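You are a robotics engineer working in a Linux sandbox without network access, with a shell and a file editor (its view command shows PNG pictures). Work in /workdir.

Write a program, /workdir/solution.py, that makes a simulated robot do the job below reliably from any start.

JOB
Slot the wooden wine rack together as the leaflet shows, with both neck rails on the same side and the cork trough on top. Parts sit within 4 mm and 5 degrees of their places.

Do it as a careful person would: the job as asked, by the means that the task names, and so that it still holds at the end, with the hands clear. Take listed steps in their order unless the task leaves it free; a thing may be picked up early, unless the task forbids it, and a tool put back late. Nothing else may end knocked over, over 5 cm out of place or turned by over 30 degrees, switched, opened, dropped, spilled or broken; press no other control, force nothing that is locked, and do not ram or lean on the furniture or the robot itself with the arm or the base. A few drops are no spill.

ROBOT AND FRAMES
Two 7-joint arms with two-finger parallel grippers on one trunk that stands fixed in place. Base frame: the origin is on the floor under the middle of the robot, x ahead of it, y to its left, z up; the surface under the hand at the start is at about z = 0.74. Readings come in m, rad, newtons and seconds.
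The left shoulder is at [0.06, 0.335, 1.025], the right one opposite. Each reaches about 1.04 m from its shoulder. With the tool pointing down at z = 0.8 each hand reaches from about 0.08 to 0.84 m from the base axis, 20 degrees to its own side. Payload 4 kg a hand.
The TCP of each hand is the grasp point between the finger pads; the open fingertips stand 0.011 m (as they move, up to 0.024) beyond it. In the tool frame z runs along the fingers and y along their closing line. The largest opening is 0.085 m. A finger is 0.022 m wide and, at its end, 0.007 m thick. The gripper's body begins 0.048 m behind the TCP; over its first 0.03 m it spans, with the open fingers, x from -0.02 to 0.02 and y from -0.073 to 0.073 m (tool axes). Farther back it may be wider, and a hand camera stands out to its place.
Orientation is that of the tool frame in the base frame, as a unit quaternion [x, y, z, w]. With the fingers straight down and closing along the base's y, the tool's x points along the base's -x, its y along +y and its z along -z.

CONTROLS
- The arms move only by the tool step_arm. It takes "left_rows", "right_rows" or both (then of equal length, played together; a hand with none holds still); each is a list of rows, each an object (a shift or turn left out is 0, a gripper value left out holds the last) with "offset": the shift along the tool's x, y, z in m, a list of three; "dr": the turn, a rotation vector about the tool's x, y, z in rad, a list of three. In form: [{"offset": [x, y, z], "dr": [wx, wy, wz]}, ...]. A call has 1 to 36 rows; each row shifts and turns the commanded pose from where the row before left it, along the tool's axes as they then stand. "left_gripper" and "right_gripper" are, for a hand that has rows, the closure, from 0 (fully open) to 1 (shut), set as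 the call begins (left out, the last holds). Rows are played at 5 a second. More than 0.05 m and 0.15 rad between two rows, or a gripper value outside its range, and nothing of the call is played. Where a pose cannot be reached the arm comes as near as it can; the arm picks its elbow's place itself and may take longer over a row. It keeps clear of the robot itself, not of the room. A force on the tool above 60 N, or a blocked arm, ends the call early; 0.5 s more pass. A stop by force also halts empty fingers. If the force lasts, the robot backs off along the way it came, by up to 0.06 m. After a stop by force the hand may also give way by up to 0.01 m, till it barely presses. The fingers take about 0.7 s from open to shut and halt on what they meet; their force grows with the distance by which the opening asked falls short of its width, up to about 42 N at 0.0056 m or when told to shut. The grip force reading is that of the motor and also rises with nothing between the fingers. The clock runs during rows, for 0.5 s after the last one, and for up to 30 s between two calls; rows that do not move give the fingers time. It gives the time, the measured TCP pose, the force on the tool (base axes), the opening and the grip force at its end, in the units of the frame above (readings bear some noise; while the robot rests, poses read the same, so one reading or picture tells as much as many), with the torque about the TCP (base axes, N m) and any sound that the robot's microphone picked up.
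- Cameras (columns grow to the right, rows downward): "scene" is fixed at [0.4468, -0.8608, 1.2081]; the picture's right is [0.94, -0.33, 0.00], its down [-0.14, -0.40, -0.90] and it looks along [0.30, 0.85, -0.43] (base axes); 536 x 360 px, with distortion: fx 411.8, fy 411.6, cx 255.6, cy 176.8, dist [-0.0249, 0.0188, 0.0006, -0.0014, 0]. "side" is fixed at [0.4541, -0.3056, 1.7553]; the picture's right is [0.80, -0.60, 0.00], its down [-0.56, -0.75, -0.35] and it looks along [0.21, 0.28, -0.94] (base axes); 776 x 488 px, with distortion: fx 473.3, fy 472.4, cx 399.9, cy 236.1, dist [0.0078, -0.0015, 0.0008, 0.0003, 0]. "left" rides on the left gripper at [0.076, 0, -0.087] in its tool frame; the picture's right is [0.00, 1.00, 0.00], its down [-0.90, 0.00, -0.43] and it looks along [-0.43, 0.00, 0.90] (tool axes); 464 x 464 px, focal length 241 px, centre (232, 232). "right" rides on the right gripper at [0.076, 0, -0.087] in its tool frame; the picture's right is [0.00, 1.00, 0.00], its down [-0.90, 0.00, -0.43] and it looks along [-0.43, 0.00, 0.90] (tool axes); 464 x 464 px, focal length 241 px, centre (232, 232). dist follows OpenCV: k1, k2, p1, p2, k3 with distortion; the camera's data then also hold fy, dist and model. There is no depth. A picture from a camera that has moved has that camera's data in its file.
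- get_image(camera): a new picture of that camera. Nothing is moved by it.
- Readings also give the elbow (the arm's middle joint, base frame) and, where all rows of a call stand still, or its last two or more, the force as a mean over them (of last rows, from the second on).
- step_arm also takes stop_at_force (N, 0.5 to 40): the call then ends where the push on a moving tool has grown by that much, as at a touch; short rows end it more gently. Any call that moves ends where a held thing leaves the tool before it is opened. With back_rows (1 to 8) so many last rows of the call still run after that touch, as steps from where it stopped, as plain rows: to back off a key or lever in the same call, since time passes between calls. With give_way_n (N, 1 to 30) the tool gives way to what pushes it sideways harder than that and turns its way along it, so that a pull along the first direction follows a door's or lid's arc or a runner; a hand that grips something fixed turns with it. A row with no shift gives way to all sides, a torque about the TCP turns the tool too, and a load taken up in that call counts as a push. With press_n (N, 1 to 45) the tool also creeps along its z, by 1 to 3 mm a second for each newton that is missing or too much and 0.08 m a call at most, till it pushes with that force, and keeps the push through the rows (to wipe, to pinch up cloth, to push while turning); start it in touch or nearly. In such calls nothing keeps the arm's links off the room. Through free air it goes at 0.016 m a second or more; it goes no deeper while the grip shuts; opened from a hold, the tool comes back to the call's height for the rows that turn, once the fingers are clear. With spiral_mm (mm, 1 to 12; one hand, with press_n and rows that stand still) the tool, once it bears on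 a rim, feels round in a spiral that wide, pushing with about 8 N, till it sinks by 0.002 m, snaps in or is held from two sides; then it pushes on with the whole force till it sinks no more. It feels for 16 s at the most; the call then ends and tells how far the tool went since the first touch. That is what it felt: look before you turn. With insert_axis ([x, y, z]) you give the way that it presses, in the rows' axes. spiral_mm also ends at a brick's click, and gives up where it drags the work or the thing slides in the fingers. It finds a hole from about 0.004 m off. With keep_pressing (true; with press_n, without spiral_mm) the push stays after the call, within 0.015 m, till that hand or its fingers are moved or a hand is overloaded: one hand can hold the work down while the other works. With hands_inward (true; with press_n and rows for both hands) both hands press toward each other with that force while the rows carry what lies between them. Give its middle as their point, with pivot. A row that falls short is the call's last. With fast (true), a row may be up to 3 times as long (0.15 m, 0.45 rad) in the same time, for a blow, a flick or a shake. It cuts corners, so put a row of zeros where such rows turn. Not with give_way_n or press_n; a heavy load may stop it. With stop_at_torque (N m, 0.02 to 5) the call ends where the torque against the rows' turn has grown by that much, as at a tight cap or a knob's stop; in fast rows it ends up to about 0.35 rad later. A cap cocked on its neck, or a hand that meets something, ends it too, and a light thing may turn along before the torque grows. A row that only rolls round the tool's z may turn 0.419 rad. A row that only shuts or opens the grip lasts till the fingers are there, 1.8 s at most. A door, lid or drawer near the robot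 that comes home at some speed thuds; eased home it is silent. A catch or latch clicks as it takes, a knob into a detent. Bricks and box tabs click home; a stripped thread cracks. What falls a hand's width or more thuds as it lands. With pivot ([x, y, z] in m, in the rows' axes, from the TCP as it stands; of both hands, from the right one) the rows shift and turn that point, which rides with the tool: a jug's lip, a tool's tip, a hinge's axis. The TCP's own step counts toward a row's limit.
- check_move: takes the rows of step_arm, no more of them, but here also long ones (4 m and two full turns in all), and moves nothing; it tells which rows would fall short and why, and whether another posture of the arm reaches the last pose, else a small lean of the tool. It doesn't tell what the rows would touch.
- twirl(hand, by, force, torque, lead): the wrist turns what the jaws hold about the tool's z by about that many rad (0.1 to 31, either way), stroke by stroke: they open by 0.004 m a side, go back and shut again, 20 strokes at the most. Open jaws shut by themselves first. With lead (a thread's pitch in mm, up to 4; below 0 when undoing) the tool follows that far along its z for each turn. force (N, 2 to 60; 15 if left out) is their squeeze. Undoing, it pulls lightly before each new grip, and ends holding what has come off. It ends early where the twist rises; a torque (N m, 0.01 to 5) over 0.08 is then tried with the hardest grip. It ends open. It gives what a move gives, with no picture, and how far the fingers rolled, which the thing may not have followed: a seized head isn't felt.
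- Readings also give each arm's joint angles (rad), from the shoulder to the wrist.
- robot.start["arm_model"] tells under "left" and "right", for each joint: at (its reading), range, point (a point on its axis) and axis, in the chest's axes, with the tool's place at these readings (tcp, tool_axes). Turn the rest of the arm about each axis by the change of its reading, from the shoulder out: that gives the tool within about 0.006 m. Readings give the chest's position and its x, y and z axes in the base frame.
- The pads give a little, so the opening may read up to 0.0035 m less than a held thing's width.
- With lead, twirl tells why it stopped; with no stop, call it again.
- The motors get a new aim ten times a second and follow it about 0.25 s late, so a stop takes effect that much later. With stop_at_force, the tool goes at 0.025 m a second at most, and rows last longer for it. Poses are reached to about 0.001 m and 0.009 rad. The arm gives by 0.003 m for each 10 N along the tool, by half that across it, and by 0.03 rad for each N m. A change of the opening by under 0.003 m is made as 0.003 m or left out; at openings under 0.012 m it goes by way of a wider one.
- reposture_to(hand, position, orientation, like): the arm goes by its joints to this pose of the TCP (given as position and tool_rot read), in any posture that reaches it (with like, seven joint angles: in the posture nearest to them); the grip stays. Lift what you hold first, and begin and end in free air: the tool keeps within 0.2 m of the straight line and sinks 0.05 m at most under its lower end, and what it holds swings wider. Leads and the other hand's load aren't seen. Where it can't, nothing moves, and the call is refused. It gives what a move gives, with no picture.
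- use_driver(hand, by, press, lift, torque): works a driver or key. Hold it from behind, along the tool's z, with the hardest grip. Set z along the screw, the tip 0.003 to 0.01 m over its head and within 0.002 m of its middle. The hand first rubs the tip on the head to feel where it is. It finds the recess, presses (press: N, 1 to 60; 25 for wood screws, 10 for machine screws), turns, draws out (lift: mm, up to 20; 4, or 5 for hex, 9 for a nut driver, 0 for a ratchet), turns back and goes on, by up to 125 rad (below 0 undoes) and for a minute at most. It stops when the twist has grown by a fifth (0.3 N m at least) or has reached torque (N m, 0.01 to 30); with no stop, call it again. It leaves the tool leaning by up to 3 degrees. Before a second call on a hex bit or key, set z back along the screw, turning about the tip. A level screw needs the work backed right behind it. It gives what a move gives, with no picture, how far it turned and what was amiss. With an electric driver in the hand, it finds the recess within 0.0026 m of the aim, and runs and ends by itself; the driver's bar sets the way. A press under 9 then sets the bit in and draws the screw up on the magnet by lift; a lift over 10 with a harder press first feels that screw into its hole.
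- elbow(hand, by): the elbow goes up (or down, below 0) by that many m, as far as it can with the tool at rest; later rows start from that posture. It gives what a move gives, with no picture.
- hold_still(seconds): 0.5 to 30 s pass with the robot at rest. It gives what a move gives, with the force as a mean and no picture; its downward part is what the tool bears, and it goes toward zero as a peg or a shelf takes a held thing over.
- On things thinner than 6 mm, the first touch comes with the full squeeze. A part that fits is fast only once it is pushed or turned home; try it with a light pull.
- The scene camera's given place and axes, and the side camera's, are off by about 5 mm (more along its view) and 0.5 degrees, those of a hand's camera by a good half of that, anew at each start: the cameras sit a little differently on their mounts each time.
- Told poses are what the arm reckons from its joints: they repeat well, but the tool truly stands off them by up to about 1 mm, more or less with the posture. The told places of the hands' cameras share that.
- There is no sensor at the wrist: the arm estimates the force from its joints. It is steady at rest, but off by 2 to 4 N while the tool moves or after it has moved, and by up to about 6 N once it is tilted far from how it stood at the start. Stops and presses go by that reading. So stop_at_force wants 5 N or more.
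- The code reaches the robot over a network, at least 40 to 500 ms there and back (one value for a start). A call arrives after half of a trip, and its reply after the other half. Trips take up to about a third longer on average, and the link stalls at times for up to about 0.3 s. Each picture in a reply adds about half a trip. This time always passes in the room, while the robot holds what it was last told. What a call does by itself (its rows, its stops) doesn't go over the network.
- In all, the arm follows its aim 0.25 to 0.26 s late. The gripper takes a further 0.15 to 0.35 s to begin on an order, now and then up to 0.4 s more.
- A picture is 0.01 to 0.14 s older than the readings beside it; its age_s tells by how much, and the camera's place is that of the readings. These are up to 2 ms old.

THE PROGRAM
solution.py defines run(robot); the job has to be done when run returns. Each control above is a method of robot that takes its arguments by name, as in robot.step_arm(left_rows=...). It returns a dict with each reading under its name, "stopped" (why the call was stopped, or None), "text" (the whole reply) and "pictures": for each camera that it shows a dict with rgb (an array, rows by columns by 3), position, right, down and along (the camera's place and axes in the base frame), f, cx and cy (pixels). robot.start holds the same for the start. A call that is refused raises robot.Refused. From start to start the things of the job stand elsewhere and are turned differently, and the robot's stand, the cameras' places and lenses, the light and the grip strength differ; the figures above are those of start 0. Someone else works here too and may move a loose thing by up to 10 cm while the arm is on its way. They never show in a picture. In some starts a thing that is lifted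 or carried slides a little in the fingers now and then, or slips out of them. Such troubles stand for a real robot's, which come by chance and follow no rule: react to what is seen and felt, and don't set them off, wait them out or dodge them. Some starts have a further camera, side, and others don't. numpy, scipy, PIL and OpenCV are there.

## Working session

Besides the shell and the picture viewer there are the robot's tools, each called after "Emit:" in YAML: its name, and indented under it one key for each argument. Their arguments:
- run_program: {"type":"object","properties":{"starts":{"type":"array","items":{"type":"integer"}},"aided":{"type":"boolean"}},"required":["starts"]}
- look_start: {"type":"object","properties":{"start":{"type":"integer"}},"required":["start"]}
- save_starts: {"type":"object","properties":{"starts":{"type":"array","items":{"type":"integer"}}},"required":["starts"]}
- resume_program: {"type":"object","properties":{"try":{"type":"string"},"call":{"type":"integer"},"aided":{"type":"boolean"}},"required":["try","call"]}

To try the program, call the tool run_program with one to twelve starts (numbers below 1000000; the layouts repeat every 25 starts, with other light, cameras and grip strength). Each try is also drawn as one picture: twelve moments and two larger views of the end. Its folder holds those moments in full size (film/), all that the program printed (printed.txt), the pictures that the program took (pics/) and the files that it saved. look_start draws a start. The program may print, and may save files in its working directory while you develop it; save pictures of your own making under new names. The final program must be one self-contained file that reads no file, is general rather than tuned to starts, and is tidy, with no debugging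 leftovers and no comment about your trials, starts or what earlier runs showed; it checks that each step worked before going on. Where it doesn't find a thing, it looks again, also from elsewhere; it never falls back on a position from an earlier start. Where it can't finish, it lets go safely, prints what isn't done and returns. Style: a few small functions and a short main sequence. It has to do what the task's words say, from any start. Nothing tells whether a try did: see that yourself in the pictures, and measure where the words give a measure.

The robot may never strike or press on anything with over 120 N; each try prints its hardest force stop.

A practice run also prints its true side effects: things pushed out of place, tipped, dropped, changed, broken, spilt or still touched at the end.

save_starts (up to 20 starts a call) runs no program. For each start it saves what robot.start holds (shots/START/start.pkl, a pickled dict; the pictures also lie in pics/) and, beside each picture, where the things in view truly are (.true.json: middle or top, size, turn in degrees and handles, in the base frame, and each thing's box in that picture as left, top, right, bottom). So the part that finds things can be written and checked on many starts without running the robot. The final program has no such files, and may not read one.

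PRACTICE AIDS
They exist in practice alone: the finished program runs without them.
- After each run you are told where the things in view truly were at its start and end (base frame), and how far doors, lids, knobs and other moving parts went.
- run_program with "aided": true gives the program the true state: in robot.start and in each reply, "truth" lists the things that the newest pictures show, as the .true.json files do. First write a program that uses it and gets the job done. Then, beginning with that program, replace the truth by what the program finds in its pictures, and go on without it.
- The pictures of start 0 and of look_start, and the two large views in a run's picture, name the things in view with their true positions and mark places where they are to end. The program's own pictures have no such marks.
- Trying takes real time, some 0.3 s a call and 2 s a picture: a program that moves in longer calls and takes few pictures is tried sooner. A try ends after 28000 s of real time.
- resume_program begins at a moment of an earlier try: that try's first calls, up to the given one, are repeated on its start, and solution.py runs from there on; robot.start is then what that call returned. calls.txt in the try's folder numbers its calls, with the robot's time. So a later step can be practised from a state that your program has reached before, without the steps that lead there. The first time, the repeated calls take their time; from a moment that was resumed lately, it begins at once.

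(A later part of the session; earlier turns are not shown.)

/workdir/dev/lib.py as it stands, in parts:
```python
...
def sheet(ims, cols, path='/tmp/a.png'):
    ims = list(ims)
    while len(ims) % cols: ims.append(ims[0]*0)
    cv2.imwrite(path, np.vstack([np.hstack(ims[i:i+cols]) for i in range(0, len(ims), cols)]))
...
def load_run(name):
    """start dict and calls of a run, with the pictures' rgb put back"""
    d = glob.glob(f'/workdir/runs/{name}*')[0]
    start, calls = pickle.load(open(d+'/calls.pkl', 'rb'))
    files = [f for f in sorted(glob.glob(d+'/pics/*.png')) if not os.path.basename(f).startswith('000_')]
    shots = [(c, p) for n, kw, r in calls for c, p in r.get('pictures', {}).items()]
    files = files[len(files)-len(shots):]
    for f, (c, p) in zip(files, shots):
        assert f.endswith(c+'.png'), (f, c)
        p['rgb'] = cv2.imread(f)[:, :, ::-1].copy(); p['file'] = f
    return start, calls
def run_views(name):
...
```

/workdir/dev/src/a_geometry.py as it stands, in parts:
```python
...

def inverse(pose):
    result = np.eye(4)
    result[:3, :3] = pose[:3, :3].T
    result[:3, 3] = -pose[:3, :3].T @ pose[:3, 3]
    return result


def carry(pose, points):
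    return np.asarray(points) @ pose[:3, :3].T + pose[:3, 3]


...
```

View /tmp/a.png

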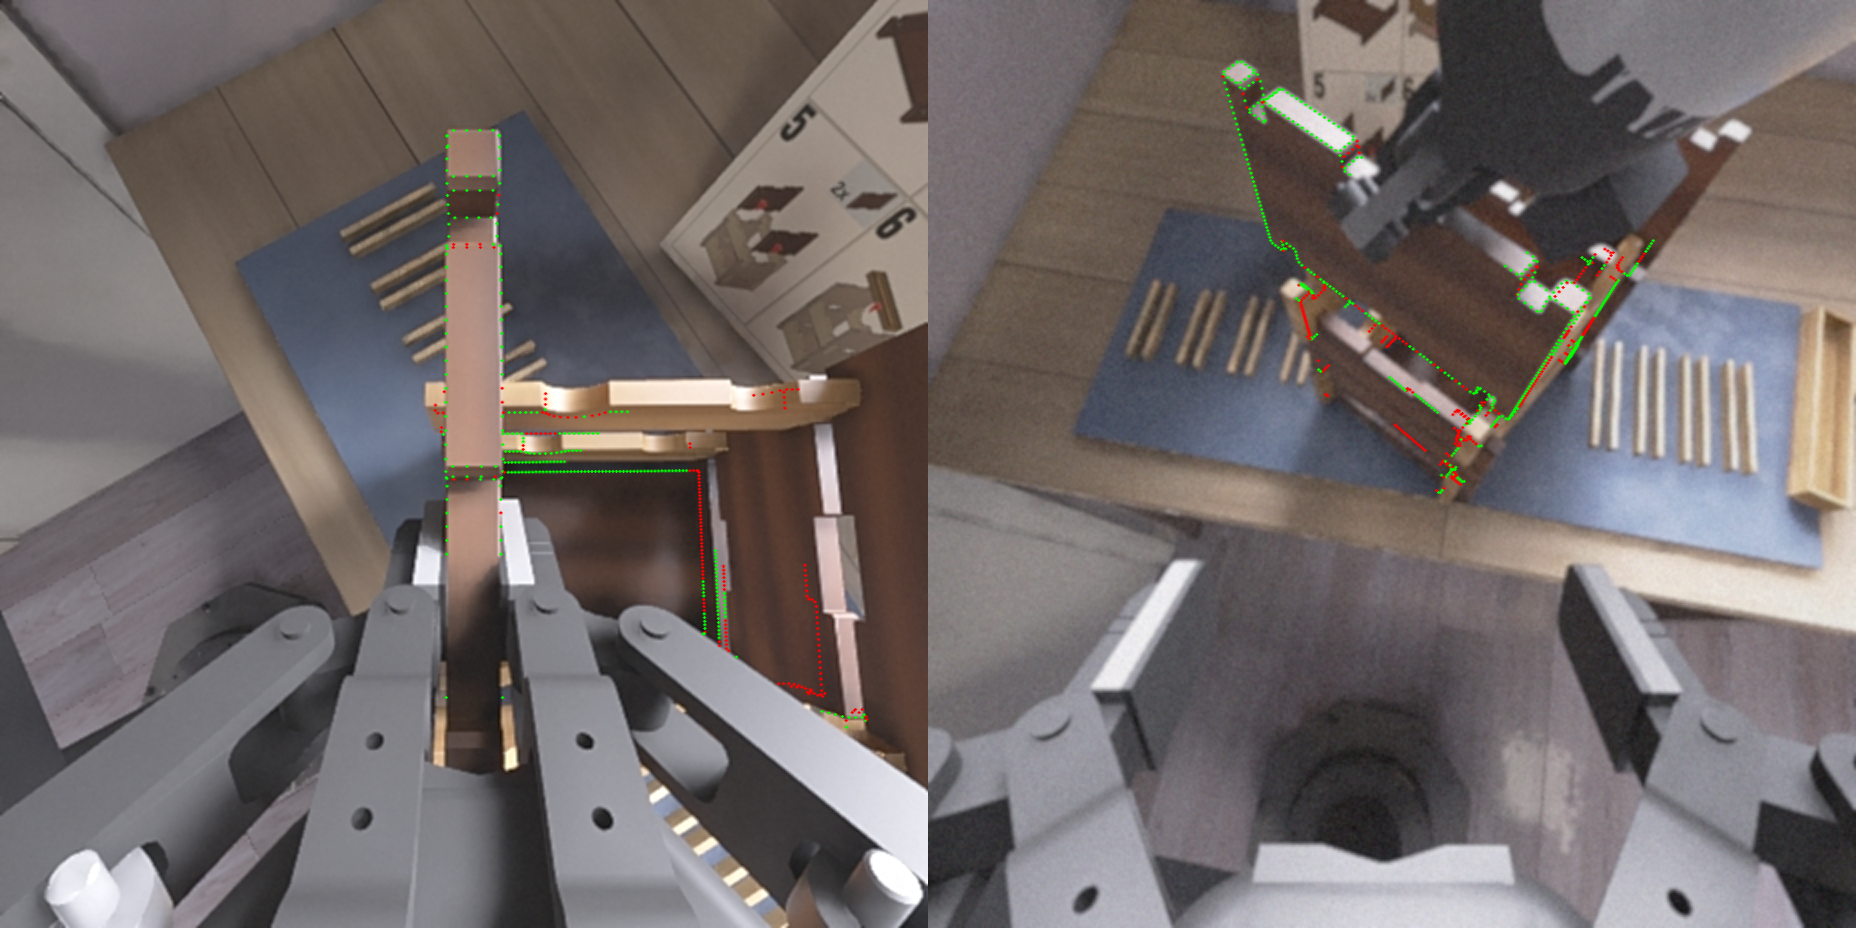

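```bash
cd /workdir; python3 - <<'E'
p='dev/src/a_geometry.py'; s=open(p).read()
a=s.index("def inverse(pose)"); b=s.index("def carry")
s=s[:a]+"inverse = np.linalg.inv\n\n\n"+s[b:]
open(p,'w').write(s)
E
python3 - <<'E'
import pickle,numpy as np
np.set_printoptions(precision=2,suppress=True,linewidth=150)
for st,ks in ((16,[1,2,11,15,17,87,88,92,94]),(12,[1,2,11,15,17]),):
    s,c=pickle.load(open(f'/workdir/runs/010_start{st}/calls.pkl','rb'))
    print(st,np.array(s['right_joint angles']))
    for k in ks:
        r=c[k-1][2]
        if 'right_position' in r: print(k,np.array(r['right_joint angles']),np.array(r['right_position']),np.array(r['right_elbow']))
print([j['range'] for j in s['arm_model']['right']['joints']] if 'joints' in s['arm_model']['right'] else s['arm_model']['right'])
for st in range(25):
    s=pickle.load(open(f'/workdir/shots/{st}/start.pkl','rb')); print(st,np.array(s['left_joint angles']),np.array(s['right_joint angles']))
E
```

```text
16 [ 0.09  0.32 -0.56  1.35  0.17  1.51  2.51]
1 [ 0.09  0.32 -0.56  1.36  0.17  1.51  2.51] [ 0.44 -0.13  1.1 ] [ 0.19 -0.33  1.42]
2 [ 0.45  0.28 -0.02  1.42  0.    1.44 -0.48] [ 0.44 -0.13  1.08] [ 0.17 -0.28  1.43]
11 [ 0.14  0.24  0.09  1.5   0.01  0.97 -0.06] [ 0.6 -0.3  1.1] [ 0.16 -0.32  1.43]
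15 [-0.79  0.86 -1.03  1.51  0.01  0.7   1.15] [ 0.66 -0.26  0.98] [ 0.28 -0.56  1.3 ]
17 [ 0.23  0.28  0.03  2.11 -0.46 -0.04  0.43] [ 0.6  -0.22  0.98] [ 0.17 -0.31  1.43]
87 [-0.56  0.53 -0.24  2.09 -1.21  0.8   2.41] [ 0.52 -0.26  0.92] [ 0.24 -0.45  1.39]
88 [ 0.28  0.56 -0.13  1.74 -2.27 -0.39  1.98] [ 0.66 -0.18  0.92] [ 0.28 -0.27  1.38]
92 [ 0.45  0.68  0.13  1.81 -2.08 -0.18  1.71] [ 0.66 -0.18  0.85] [ 0.3  -0.22  1.35]
94 [-0.3   1.34 -1.71  1.22 -1.69 -1.16  3.06] [ 0.74 -0.08  0.94] [ 0.45 -0.46  1.13]
12 [-0.69  0.08  0.07  1.66 -0.01  1.4  -2.38]
1 [-0.69  0.08  0.07  1.66 -0.01  1.4  -2.38] [ 0.31 -0.57  1.08] [ 0.08 -0.36  1.44]
2 [-0.8   0.09 -0.05  1.66  0.01  1.4   0.75] [ 0.31 -0.57  1.08] [ 0.08 -0.36  1.44]
11 [-0.22  0.27 -0.39  1.49  0.19  0.98 -0.21] [ 0.6 -0.3  1.1] [ 0.17 -0.36  1.43]
15 [-0.87  1.02 -1.31  1.51  0.43  0.74  0.82] [ 0.66 -0.26  0.98] [ 0.28 -0.61  1.25]
17 [ 0.28  0.28  0.08  2.11  0.07 -0.04 -0.1 ] [ 0.6  -0.22  0.98] [ 0.17 -0.3   1.43]
{'at': [-0.6901, 0.08412, 0.07295, 1.66225, -0.00716, 1.39661, -2.37696], 'range': [[-3.05433, 3.05433], [-2.19911, 2.19911], [-3.05433, 3.05433], [0.03491, 2.53073], [-3.05433, 3.05433], [-2.04204, 2.04204], [-3.05433, 3.05433]], 'point': [[0.06, -0.33, -0.1284], [0.0566, -0.3341, 0.0], [0.0662, -0.3503, 0.2096], [0.0842, -0.357, 0.4192], [0.2368, -0.4943, 0.3828], [0.3122, -0.5664, 0.3643], [0.3123, -0.566, 0.1969]], 'axis': [[0.0, 0.0, 1.0], [0.6367, 0.7711, 0.0], [-0.0648, 0.0535, -0.9965], [0.691, 0.7228, -0.0061], [-0.711, 0.6812, 0.1746], [0.6919, 0.722, 0.0009], [0.0003, -0.0016, 1.0]], 'slides': [False, False, False, False, False, False, False], 'tcp': [0.3123, -0.5658, 0.0548], 'tool_axes': [[-1.0, -0.0004, 0.0003], [-0.0004, 1.0, 0.0016], [-0.0003, 0.0016, -1.0]]}
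0 [-0.04  0.36 -0.39  1.44  0.14  1.37  2.79] [-0.61  0.58 -1.25  1.57  0.56  1.4   2.45]
1 [-0.05  0.21 -0.51  1.56  0.1   1.4   2.67] [-0.47  0.56 -1.18  1.42  0.51  1.5   2.46]
2 [-0.12  0.39 -0.53  1.42  0.2   1.38  2.73] [-0.5   0.41  0.33  1.36 -0.13  1.39 -2.31]
3 [-0.15  0.42 -0.6   1.45  0.24  1.34  2.68] [-0.67  0.43  0.17  1.47 -0.07  1.25 -2.3 ]
4 [-0.06  0.3  -0.68  1.44  0.19  1.46  2.52] [-0.94  0.41 -0.1   1.41  0.04  1.31 -2.3 ]
5 [-0.06  0.52 -0.68  1.3   0.33  1.43  2.53] [-0.94  0.44 -0.15  1.48  0.07  1.23 -2.36]
6 [-0.05  0.31 -0.69  1.45  0.2   1.45  2.51] [-0.1   0.34 -0.76  1.47  0.23  1.43  2.47]
7 [ 0.07  0.55 -0.51  1.37  0.27  1.29  2.55] [-0.55  0.69 -1.08  1.41  0.61  1.4   2.61]
8 [-0.26  0.41 -0.75  1.38  0.28  1.46  2.67] [-0.04  0.54 -0.71  1.28  0.34  1.44  2.51]
9 [ 0.23  0.33 -0.39  1.38  0.13  1.45  2.52] [-0.78  0.68 -1.52  1.61  0.68  1.5   2.37]
10 [ 0.67  0.3  -0.09  1.57  0.03  1.27  2.38] [-0.8   0.65 -1.53  1.6   0.65  1.52  2.39]
11 [-0.06  0.35 -0.75  1.41  0.24  1.48  2.46] [-0.87  0.42 -0.03  1.45  0.01  1.28 -2.31]
12 [-0.18  0.5  -0.72  1.48  0.33  1.29  2.57] [-0.69  0.08  0.07  1.66 -0.01  1.4  -2.38]
13 [-0.2   0.45 -0.71  1.42  0.29  1.38  2.63] [-0.64  0.56 -1.35  1.46  0.55  1.55  2.47]
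14 [-0.09  0.3  -0.69  1.52  0.19  1.39  2.53] [-0.44  0.54 -1.02  1.57  0.47  1.29  2.5 ]
15 [-0.28  0.4  -0.72  1.45  0.26  1.4   2.7 ] [-0.12  0.54 -0.79  1.31  0.37  1.44  2.5 ]
16 [-0.12  0.27 -0.69  1.49  0.17  1.44  2.57] [ 0.09  0.32 -0.56  1.35  0.17  1.51  2.51]
17 [-0.16  0.38 -0.52  1.55  0.2   1.26  2.75] [-0.45  0.57 -1.14  1.46  0.52  1.44  2.44]
18 [ 0.12  0.4  -0.59  1.46  0.22  1.35  2.43] [-0.46  0.56 -1.16  1.44  0.52  1.47  2.45]
19 [ 0.04  0.54 -0.58  1.29  0.29  1.39  2.54] [-0.3   0.52 -0.92  1.43  0.41  1.4   2.52]
20 [ 0.1   0.32 -0.52  1.41  0.16  1.45  2.52] [-0.74  0.41  0.1   1.44 -0.04  1.28 -2.29]
21 [ 0.26  0.39 -0.42  1.39  0.16  1.4   2.46] [-0.79  0.58 -1.47  1.51  0.57  1.57  2.48]
22 [ 0.04  0.58 -0.65  1.27  0.35  1.4   2.47] [-0.67  0.54 -1.34  1.44  0.52  1.57  2.5 ]
23 [-0.57  0.59 -1.18  1.41  0.54  1.49  2.56] [-0.52  0.09  0.19  1.66 -0.02  1.4  -2.43]
24 [-0.14  0.45 -0.62  1.44  0.26  1.34  2.64] [-0.25  0.55 -0.87  1.48  0.43  1.31  2.48]
```

```bash
cd /workdir; python3 - <<'E'
import pickle,numpy as np,glob
np.set_printoptions(precision=1,suppress=True,linewidth=170)
for d in sorted(glob.glob('/workdir/runs/010_*')):
    try: s,c=pickle.load(open(d+'/calls.pkl','rb'))
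    except: continue
    R=[r for n,k,r in c[:-16] if 'right_position' in r][10:]
    o=d[-8:]
    for h in ('left','right'):
        J=np.array([r[h+'_joint angles'] for r in R]); E=np.array([r[h+'_elbow'] for r in R])
        o+=' | %s j5 %s j7 %s ey %.2f..%.2f'%(h[0],np.array([J[:,4].min(),J[:,4].max()]),np.array([J[:,6].min(),J[:,6].max()]),E[:,1].min(),E[:,1].max())
    print(o)
s,c=pickle.load(open('/workdir/runs/010_start8/calls.pkl','rb'))
for i,(n,k,r) in enumerate(c[:185]):
    if 'right_rows' in k and len(k['right_rows'])>5: print(i+1,np.array(r['right_joint angles']),np.round(r['right_position'],2).tolist(),np.round(r['right_elbow'],2).tolist())
E
grep -l check_move runs/*/calls.txt | head
```

```text
0_start1 | l j5 [-2.6  0.3] j7 [-1.6  2.9] ey -0.01..0.46 | r j5 [-1.3 -0.1] j7 [0.2 2.1] ey -0.59..-0.13
_start10 | l j5 [-0.2  0.7] j7 [-1.2  0.2] ey 0.06..0.33 | r j5 [0.1 1.2] j7 [-0.8  0.9] ey -0.74..-0.10
_start12 | l j5 [-0.5  0.3] j7 [-1.6  0.5] ey -0.03..0.37 | r j5 [-1.9 -0.1] j7 [0.2 2.1] ey -0.57..-0.13
_start15 | l j5 [0.1 0.7] j7 [-0.9  1.4] ey 0.05..0.41 | r j5 [-2.1 -0.2] j7 [0.3 2.4] ey -0.45..-0.31
_start16 | l j5 [0.2 0.8] j7 [-1.   1.4] ey 0.06..0.43 | r j5 [-2.3 -0.2] j7 [0.3 3.1] ey -0.46..-0.22
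0_start2 | l j5 [-0.4  0.2] j7 [-1.5  0.5] ey -0.04..0.33 | r j5 [-2.  -0.1] j7 [0.2 3.1] ey -0.58..-0.27
0_start4 | l j5 [-3.1  0.8] j7 [-1.1  3.1] ey 0.12..0.38 | r j5 [-0.3  0.8] j7 [-0.8  1.5] ey -0.70..-0.09
0_start5 | l j5 [-0.8  0.2] j7 [-1.7  0.7] ey -0.04..0.32 | r j5 [-1.2  0. ] j7 [0.2 2.1] ey -0.62..-0.22
0_start6 | l j5 [-2.9  0.7] j7 [-0.9  3. ] ey 0.09..0.46 | r j5 [-1.8 -0.2] j7 [0.3 2.2] ey -0.48..-0.10
0_start8 | l j5 [-0.2  0.4] j7 [-1.6  0.2] ey -0.02..0.37 | r j5 [-1.4 -0.2] j7 [0.4 2.4] ey -0.46..-0.11
0_start9 | l j5 [0.  0.6] j7 [-1.1 -0. ] ey 0.12..0.35 | r j5 [0.2 0.8] j7 [-0.5  0.6] ey -0.60..-0.20
2 [ 0.3  0.4 -0.   1.2  0.   1.5 -0.4] [0.52, -0.16, 1.08] [0.23, -0.27, 1.41]
11 [ 0.1  0.2  0.   1.5  0.   1.  -0.1] [0.6, -0.3, 1.1] [0.16, -0.32, 1.43]
13 [ 0.3  0.6  0.3  1.4  0.2  0.9 -1. ] [0.66, -0.36, 0.98] [0.28, -0.27, 1.38]
15 [-0.8  0.9 -1.1  1.5  0.1  0.7  1.1] [0.66, -0.26, 0.98] [0.28, -0.57, 1.29]
17 [ 0.3  0.3  0.   2.1 -0.4 -0.   0.3] [0.6, -0.22, 0.98] [0.18, -0.31, 1.43]
19 [ 0.   0.3  0.4  1.4 -0.2  1.1  0.4] [0.58, -0.42, 1.1] [0.18, -0.33, 1.43]
32 [-0.2  0.8 -0.5  1.8 -1.4  0.4  2.2] [0.63, -0.06, 0.89] [0.35, -0.39, 1.33]
53 [-0.6  0.6 -0.4  2.1 -1.2  0.7  2.4] [0.54, -0.24, 0.92] [0.24, -0.46, 1.38]
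73 [ 0.9  0.8  0.9  1.6 -0.9  0.6  0.4] [0.69, -0.16, 0.92] [0.26, -0.11, 1.32]
77 [ 0.8  0.8  0.8  1.6 -1.   0.5  0.5] [0.69, -0.16, 0.85] [0.29, -0.11, 1.3]
79 [ 0.4  1.   0.5  0.8 -0.9  1.2  1.1] [0.77, -0.03, 0.94] [0.38, -0.19, 1.26]
85 [ 0.4  1.   0.5  0.9 -0.9  1.1  1.2] [0.77, -0.03, 0.89] [0.39, -0.19, 1.25]
93 [ 0.8  0.7  0.9  1.6 -0.9  0.6  0.5] [0.69, -0.2, 0.92] [0.27, -0.14, 1.34]
98 [ 0.7  0.8  0.7  1.7 -1.   0.4  0.6] [0.69, -0.2, 0.85] [0.3, -0.14, 1.32]
100 [ 0.8  0.7  0.5  1.4 -0.9  0.8  1.1] [0.59, 0.07, 0.94] [0.25, -0.14, 1.35]
106 [ 0.8  0.7  0.5  1.5 -1.   0.7  1.2] [0.6, 0.07, 0.9] [0.26, -0.13, 1.34]
136 [-0.2  0.3  0.1  1.9 -1.2  1.   2.1] [0.55, -0.21, 1.01] [0.2, -0.36, 1.42]
154 [ 0.5  0.6  0.5  1.8 -1.1  0.2  0.8] [0.69, -0.25, 0.92] [0.27, -0.23, 1.38]
159 [ 0.1  0.7 -0.2  1.9 -1.  -0.2  0.9] [0.69, -0.25, 0.85] [0.33, -0.32, 1.35]
161 [ 0.4  0.8  0.4  0.8 -0.9  1.2  1.1] [0.77, -0.03, 1.07] [0.35, -0.23, 1.31]
164 [ 0.4  0.8  0.4  0.9 -0.9  1.2  1.1] [0.77, -0.03, 1.05] [0.35, -0.23, 1.31]
167 [ 0.4  0.8  0.4  0.9 -0.9  1.1  1.2] [0.77, -0.03, 1.02] [0.36, -0.22, 1.3]
174 [ 0.4  0.6  0.6  1.8 -1.   0.3  0.8] [0.69, -0.3, 0.91] [0.28, -0.24, 1.37]
179 [ 0.2  0.7  0.1  1.8 -1.3  0.1  1.2] [0.69, -0.3, 0.84] [0.33, -0.29, 1.35]
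181 [ 0.8  0.5  0.5  1.3 -0.8  0.9  1. ] [0.6, 0.07, 1.06] [0.22, -0.18, 1.38]
184 [ 0.8  0.6  0.5  1.4 -0.8  0.9  1. ] [0.6, 0.07, 1.03] [0.22, -0.17, 1.38]
runs/003_start0/calls.txt
```

```bash
cd /workdir; python3 - <<'E'
import glob,re,numpy as np
for d in sorted(glob.glob('/workdir/runs/010_*')):
    try: L=open(d+'/log.txt').read().split('\n')
    except: continue
    o=[]
    for l in L:
        m=re.search(r'held=\[(.*)\]',l)
        if m:
            v=np.array(eval(m.group(1)))
            if np.abs(v[:3]).max()>2 or np.abs(v[3:]).max()>22: o.append(l.split()[0]+str(np.round(v).astype(int).tolist()))
    c=[float(re.search(r'\] (\d\.\d\d)',l).group(1)) for l in L if ' confirm ' in l]
    print(d[-8:],'minconf',min(c),' '.join(o[:5]))
E
sed -n 18,36p runs/010_start10/log.txt | cut -c1-170
```

```text
0_start1 minconf 0.9 
_start10 minconf 0.68 #84[0, 0, -3, -6, -23, 2] #194[-3, -2, 6, -45, 13, -2]
_start12 minconf 0.85 #67[1, 0, -9, 7, -101, 1] #191[1, 0, -5, -2, -36, 0] #194[0, 0, 0, 8, -51, 2] #197[-1, 0, 3, -4, 1, 2]
_start15 minconf 0.87 
_start16 minconf 0.71 
0_start2 minconf 0.89 #45[0, 0, -5, 0, -1, 4]
0_start4 minconf 0.89 #84[1, 0, -4, -1, -33, 0] #196[0, 0, 0, 3, 25, 2] #200[-1, 0, 4, 0, 37, 3] #203[6, 0, 0, -3, -132, 0]
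0_start5 minconf 0.91 #102[1, 0, -4, -3, -35, 0]
0_start6 minconf 0.83 #82[2, 0, -4, -5, -29, -5] #184[-7, 0, -2, -4, 2, -5] #187[2, 0, 0, 2, -5, -2] #191[2, 1, 0, 22, 47, 3]
0_start8 minconf 0.82 #108[1, 1, -1, 24, -15, 1] #189[2, 0, -4, -1, -16, -9] #196[-2, 0, -5, 12, -14, -8]
0_start9 minconf 0.94 
  25 t57 step r n36 [591.8 -93.4 789.7|56.3 -35.0 179.6] F[-1.2, 0.2, -0.3] o12.1 g21 e[0.38, -0.41, 1.28] 
  26 t58 step r n3 [587.7 -98.7 789.5|59.9 -35.2 179.6] F[-0.6, 0.0, 0.6] o12.1 g21 e[0.39, -0.46, 1.25] 
  27 t60 step r n3 [587.5 -99.1 789.5|60.1 -35.3 179.3] F[-2.1, -1.0, 5.6] o12.1 g20 e[0.39, -0.46, 1.25] 
  28 t62 step r n1 [587.3 -99.3 789.7|60.2 -35.2 179.5] F[-1.3, 0.1, 0.1] o23.6 g0 e[0.39, -0.46, 1.25] 
  29 t63 step r n4 [587.7 -98.7 904.7|59.8 -35.3 -179.8] F[-0.9, -0.5, -0.9] o23.6 g0 e[0.35, -0.5, 1.28] 
#30 confirm plinth [674.9 -147.4 766.8|60.0 -0.1 0.2] 0.68(477)
#30 confirm plinth [676.1 -145.5 766.3|60.1 -0.1 0.0] 0.98(482)
  31 t66 step r n6 [588.3 -99.0 1099.0|59.9 -35.3 -179.9] F[-1.3, 1.3, 0.5] o23.6 g0 e[0.3, -0.5, 1.33] 
  32 t69 step r n10 [581.1 -420.7 1098.4|0.1 -20.0 180.0] F[-0.7, 0.3, -0.4] o23.6 g0 e[0.17, -0.51, 1.39] 
  33 t72 step l n15 [680.4 23.1 861.4|-0.6 -35.2 -179.7] F[-0.5, -1.3, 0.2] o24.0 g0 e[0.28, 0.12, 1.31] 
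  34 t76 step r n16 [629.4 -226.0 888.5|60.3 -50.0 179.6] F[-0.9, 1.1, -0.1] o84.8 g0 e[0.3, -0.65, 1.16] 
#35 confirm neck rail [681.6 23.2 779.0|-0.3 0.0 0.1] 0.90(158)
  36 t78 step l n3 [681.6 23.7 826.2|-0.4 -35.0 -179.7] F[-0.4, -1.3, 2.1] o24.0 g0 e[0.29, 0.1, 1.3] 
  37 t81 step l n8 [681.9 23.6 790.8|-0.4 -35.0 -179.7] F[2.6, -0.7, 1.9] o24.0 g0 e[0.3, 0.09, 1.27] 
  38 t82 step l n1 [682.0 23.5 791.3|-0.4 -35.0 -179.7] F[2.9, -1.2, 2.2] o12.1 g21 e[0.3, 0.09, 1.27] 
  39 t85 step l n9 [719.0 -71.1 846.8|-29.7 -35.1 179.9] F[1.4, -0.1, 0.1] o12.1 g21 e[0.36, 0.18, 1.28] 
#41 measure neck rail [718.9 -71.5 835.0|-29.8 -0.1 -0.0] 0.92(130)/0.95(303) plinth [677.2 -145.2 765.9|60.0 0.0 -0.0] 0.97(301)/0.96(466) held=[0.5, -0.1, 0.5, 3.2, -1.
  42 t88 step l n5 [720.2 -70.9 828.4|-30.3 -35.1 180.0] F[1.8, -1.2, 2.0] o12.1 g21 e[0.37, 0.18, 1.27] 
#44 measure neck rail [720.4 -71.2 816.6|-30.2 -0.1 0.0] 0.93(130)/0.96(300) plinth [677.3 -145.3 765.9|60.0 0.0 0.0] 0.85(275)/0.95(429) held=[0.2, 0.3, -0.0, -0.3, 1.3,
```

```bash
cd /workdir; python3 - <<'E'
exec(open('/workdir/dev/lib.py').read())
ims=[]
for st in (1,9):
    V,m=run_views(f'010_start{st}'if st!=1 else '010_start1/'); ks=sorted(V)[-6:]
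    ims+=[V[k].rgb[:,:,::-1] for k in (ks[0],ks[1],ks[2],ks[4])]
sheet(ims,4)
E
```

```text
Traceback (most recent call last):
  File "<stdin>", line 4, in <module>
  File "<string>", line 53, in run_views
  File "<string>", line 44, in load_run
NotADirectoryError: [Errno 20] Not a directory: '/workdir/runs/010_start1/log.txt/calls.pkl'
```

View /tmp/a.png

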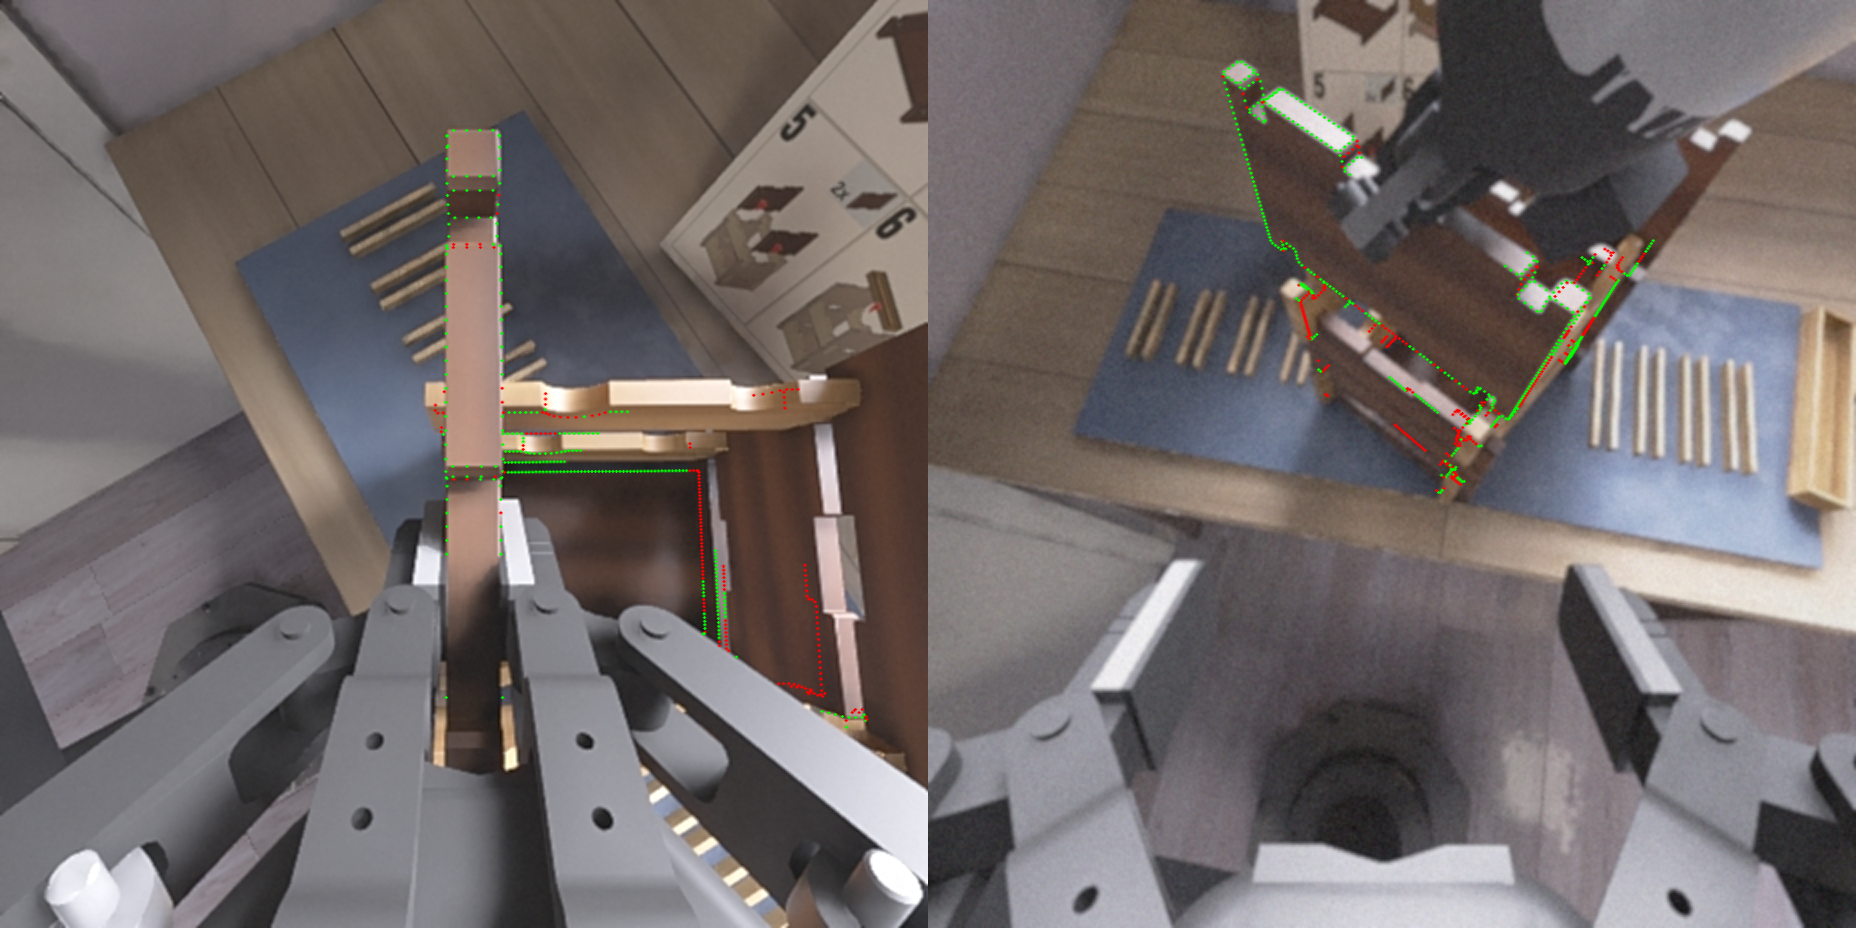

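```bash
cd /workdir; sed -i "s#glob.glob(f'/workdir/runs/{name}\*')\[0\]#sorted(glob.glob(f'/workdir/runs/{name}*'))[0]#" dev/lib.py dev/replay.py; rm /tmp/a.png; python3 - <<'E'
exec(open('/workdir/dev/lib.py').read())
ims=[]
for st in (1,9):
    V,m=run_views(f'010_start{st}'); ks=sorted(V)[-6:]
    ims+=[V[k].rgb[:,:,::-1] for k in (ks[0],ks[1],ks[2],ks[4])]
sheet(ims,4)
E
for a in "12 67" "2 45" "10 84"; do set -- $a; grep -B2 -A7 "^#$2 measure" runs/010_start$1/log.txt | cut -c1-220 | grep -v "above\|down" | sed 's/plinth.*held/held/'; echo; done
```

```text
  64 t104 step l n1 [694.1 284.6 792.3|-0.6 -35.1 -179.6] F[-0.5, -3.4, 0.0] o12.0 g34 e[0.36, 0.29, 1.32] 
  65 t109 step l n20 [644.7 -81.5 847.1|-30.1 -35.2 -179.7] F[1.2, -1.8, -0.9] o12.0 g34 e[0.3, 0.14, 1.31] 
#67 measure belly rail [645.3 -81.5 825.9|-29.9 -6.0 0.4] 0.84(147)/0.90(349) held=[0.6, 0.5, -9.2, 6.6, -100.9, 0.6]
  68 t113 step l n11 [645.8 -82.8 839.0|-29.9 -29.3 179.7] F[0.5, -1.5, -1.5] o12.0 g34 e[0.31, 0.14, 1.3] 
#70 measure belly rail [644.2 -82.0 817.9|-29.8 -0.0 -0.1] 0.92(149)/0.80(341) held=[-0.1, -0.2, -0.0, 1.3, 1.4, 2.3]
  71 t117 step l n16 [645.6 -82.2 810.6|-30.3 -29.3 179.6] F[-0.2, -1.8, 2.7] o12.0 g34 e[0.33, 0.13, 1.29] 
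#73 measure belly rail [643.6 -81.3 790.1|-30.1 0.2 0.3] 0.84(156)/0.87(282) held=[-0.4, -0.1, 0.6, 6.2, 1.7, 2.6]
  74 t119 step l n1 [645.3 -81.9 809.4|-30.3 -29.4 179.6] F[0.0, -1.7, 0.2] o23.5 g0 e[0.32, 0.14, 1.29] 

  43 t87 step l n16 [714.7 87.9 805.2|-30.3 -35.1 179.7] F[-2.6, 2.2, 8.3] o12.2 g32 e[0.38, 0.28, 1.29] 
#45 measure neck rail [715.1 87.2 789.1|-30.3 0.1 0.0] 0.92(129)/0.93(272) held=[-0.2, 0.2, -4.8, 0.4, -1.2, 4.0]
  46 t90 step l n1 [714.5 88.1 804.9|-30.2 -35.2 179.6] F[0.1, 0.5, 1.2] o23.9 g0 e[0.38, 0.29, 1.29] 
  47 t92 step l n4 [714.5 88.3 859.7|-30.2 -35.3 179.6] F[0.2, 0.0, -0.6] o23.9 g0 e[0.35, 0.29, 1.32] 
#49 seated neck rail [714.7 87.5 788.7|-30.3 -0.1 0.2] 0.97(153)/0.94(340) plinth [672.3 13.9 765.7|59.6 0.2 0.1] 0.97(359)/0.93(400) off=[-0.6, -0.2, 0.3, 6.3, -2.8, 0.8]
  50 t94 step l n2 [713.7 88.5 874.2|-30.2 -35.3 179.6] F[0.6, 0.4, 0.6] o23.9 g0 e[0.35, 0.29, 1.33] 
  51 t97 step l n8 [694.5 305.1 858.0|-3.4 -35.2 -179.7] F[0.3, 0.7, -0.6] o23.9 g0 e[0.32, 0.33, 1.36] 
  52 t98 step r n2 [625.0 -67.2 918.0|60.1 -49.9 179.8] F[0.2, -1.8, 0.7] o85.1 g0 e[0.34, -0.45, 1.32] 

  81 t149 step r n1 [678.9 -321.6 850.7|-0.4 -34.9 -179.7] F[-1.6, 1.2, -0.5] o12.1 g21 e[0.32, -0.34, 1.36] 
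  82 t153 step r n16 [765.0 -194.6 942.1|59.9 -35.1 179.9] F[-1.7, -0.4, -1.2] o12.1 g21 e[0.4, -0.5, 1.21] 
#84 measure side [765.4 -194.7 893.9|59.9 -1.5 -0.3] 0.95(120)/0.89(331) held=[-0.2, -0.1, -2.8, -5.5, -22.6, 2.3]
  85 t156 step r n6 [764.0 -192.9 926.4|59.8 -33.3 -179.9] F[-1.0, 0.5, -2.0] o12.1 g21 e[0.4, -0.49, 1.21] 
#87 measure side [763.6 -193.7 878.0|59.9 0.3 -0.1] 0.95(122)/0.87(327) held=[0.5, 0.1, -0.2, 0.2, -0.4, -1.4]
  88 t161 step r n16 [764.0 -193.9 899.9|59.9 -33.5 -180.0] F[-0.5, 1.1, 1.6] o12.1 g21 e[0.41, -0.5, 1.19] 
#90 measure side [763.7 -194.6 851.7|60.0 -0.0 -0.3] 0.97(118)/0.89(300) held=[0.0, 0.1, 0.2, -0.3, -2.7, 2.5]
  91 t164 step r n1 [763.9 -194.0 898.9|59.6 -33.5 -179.5] F[-0.6, 0.4, 1.0] o23.6 g0 e[0.41, -0.5, 1.19] 
```

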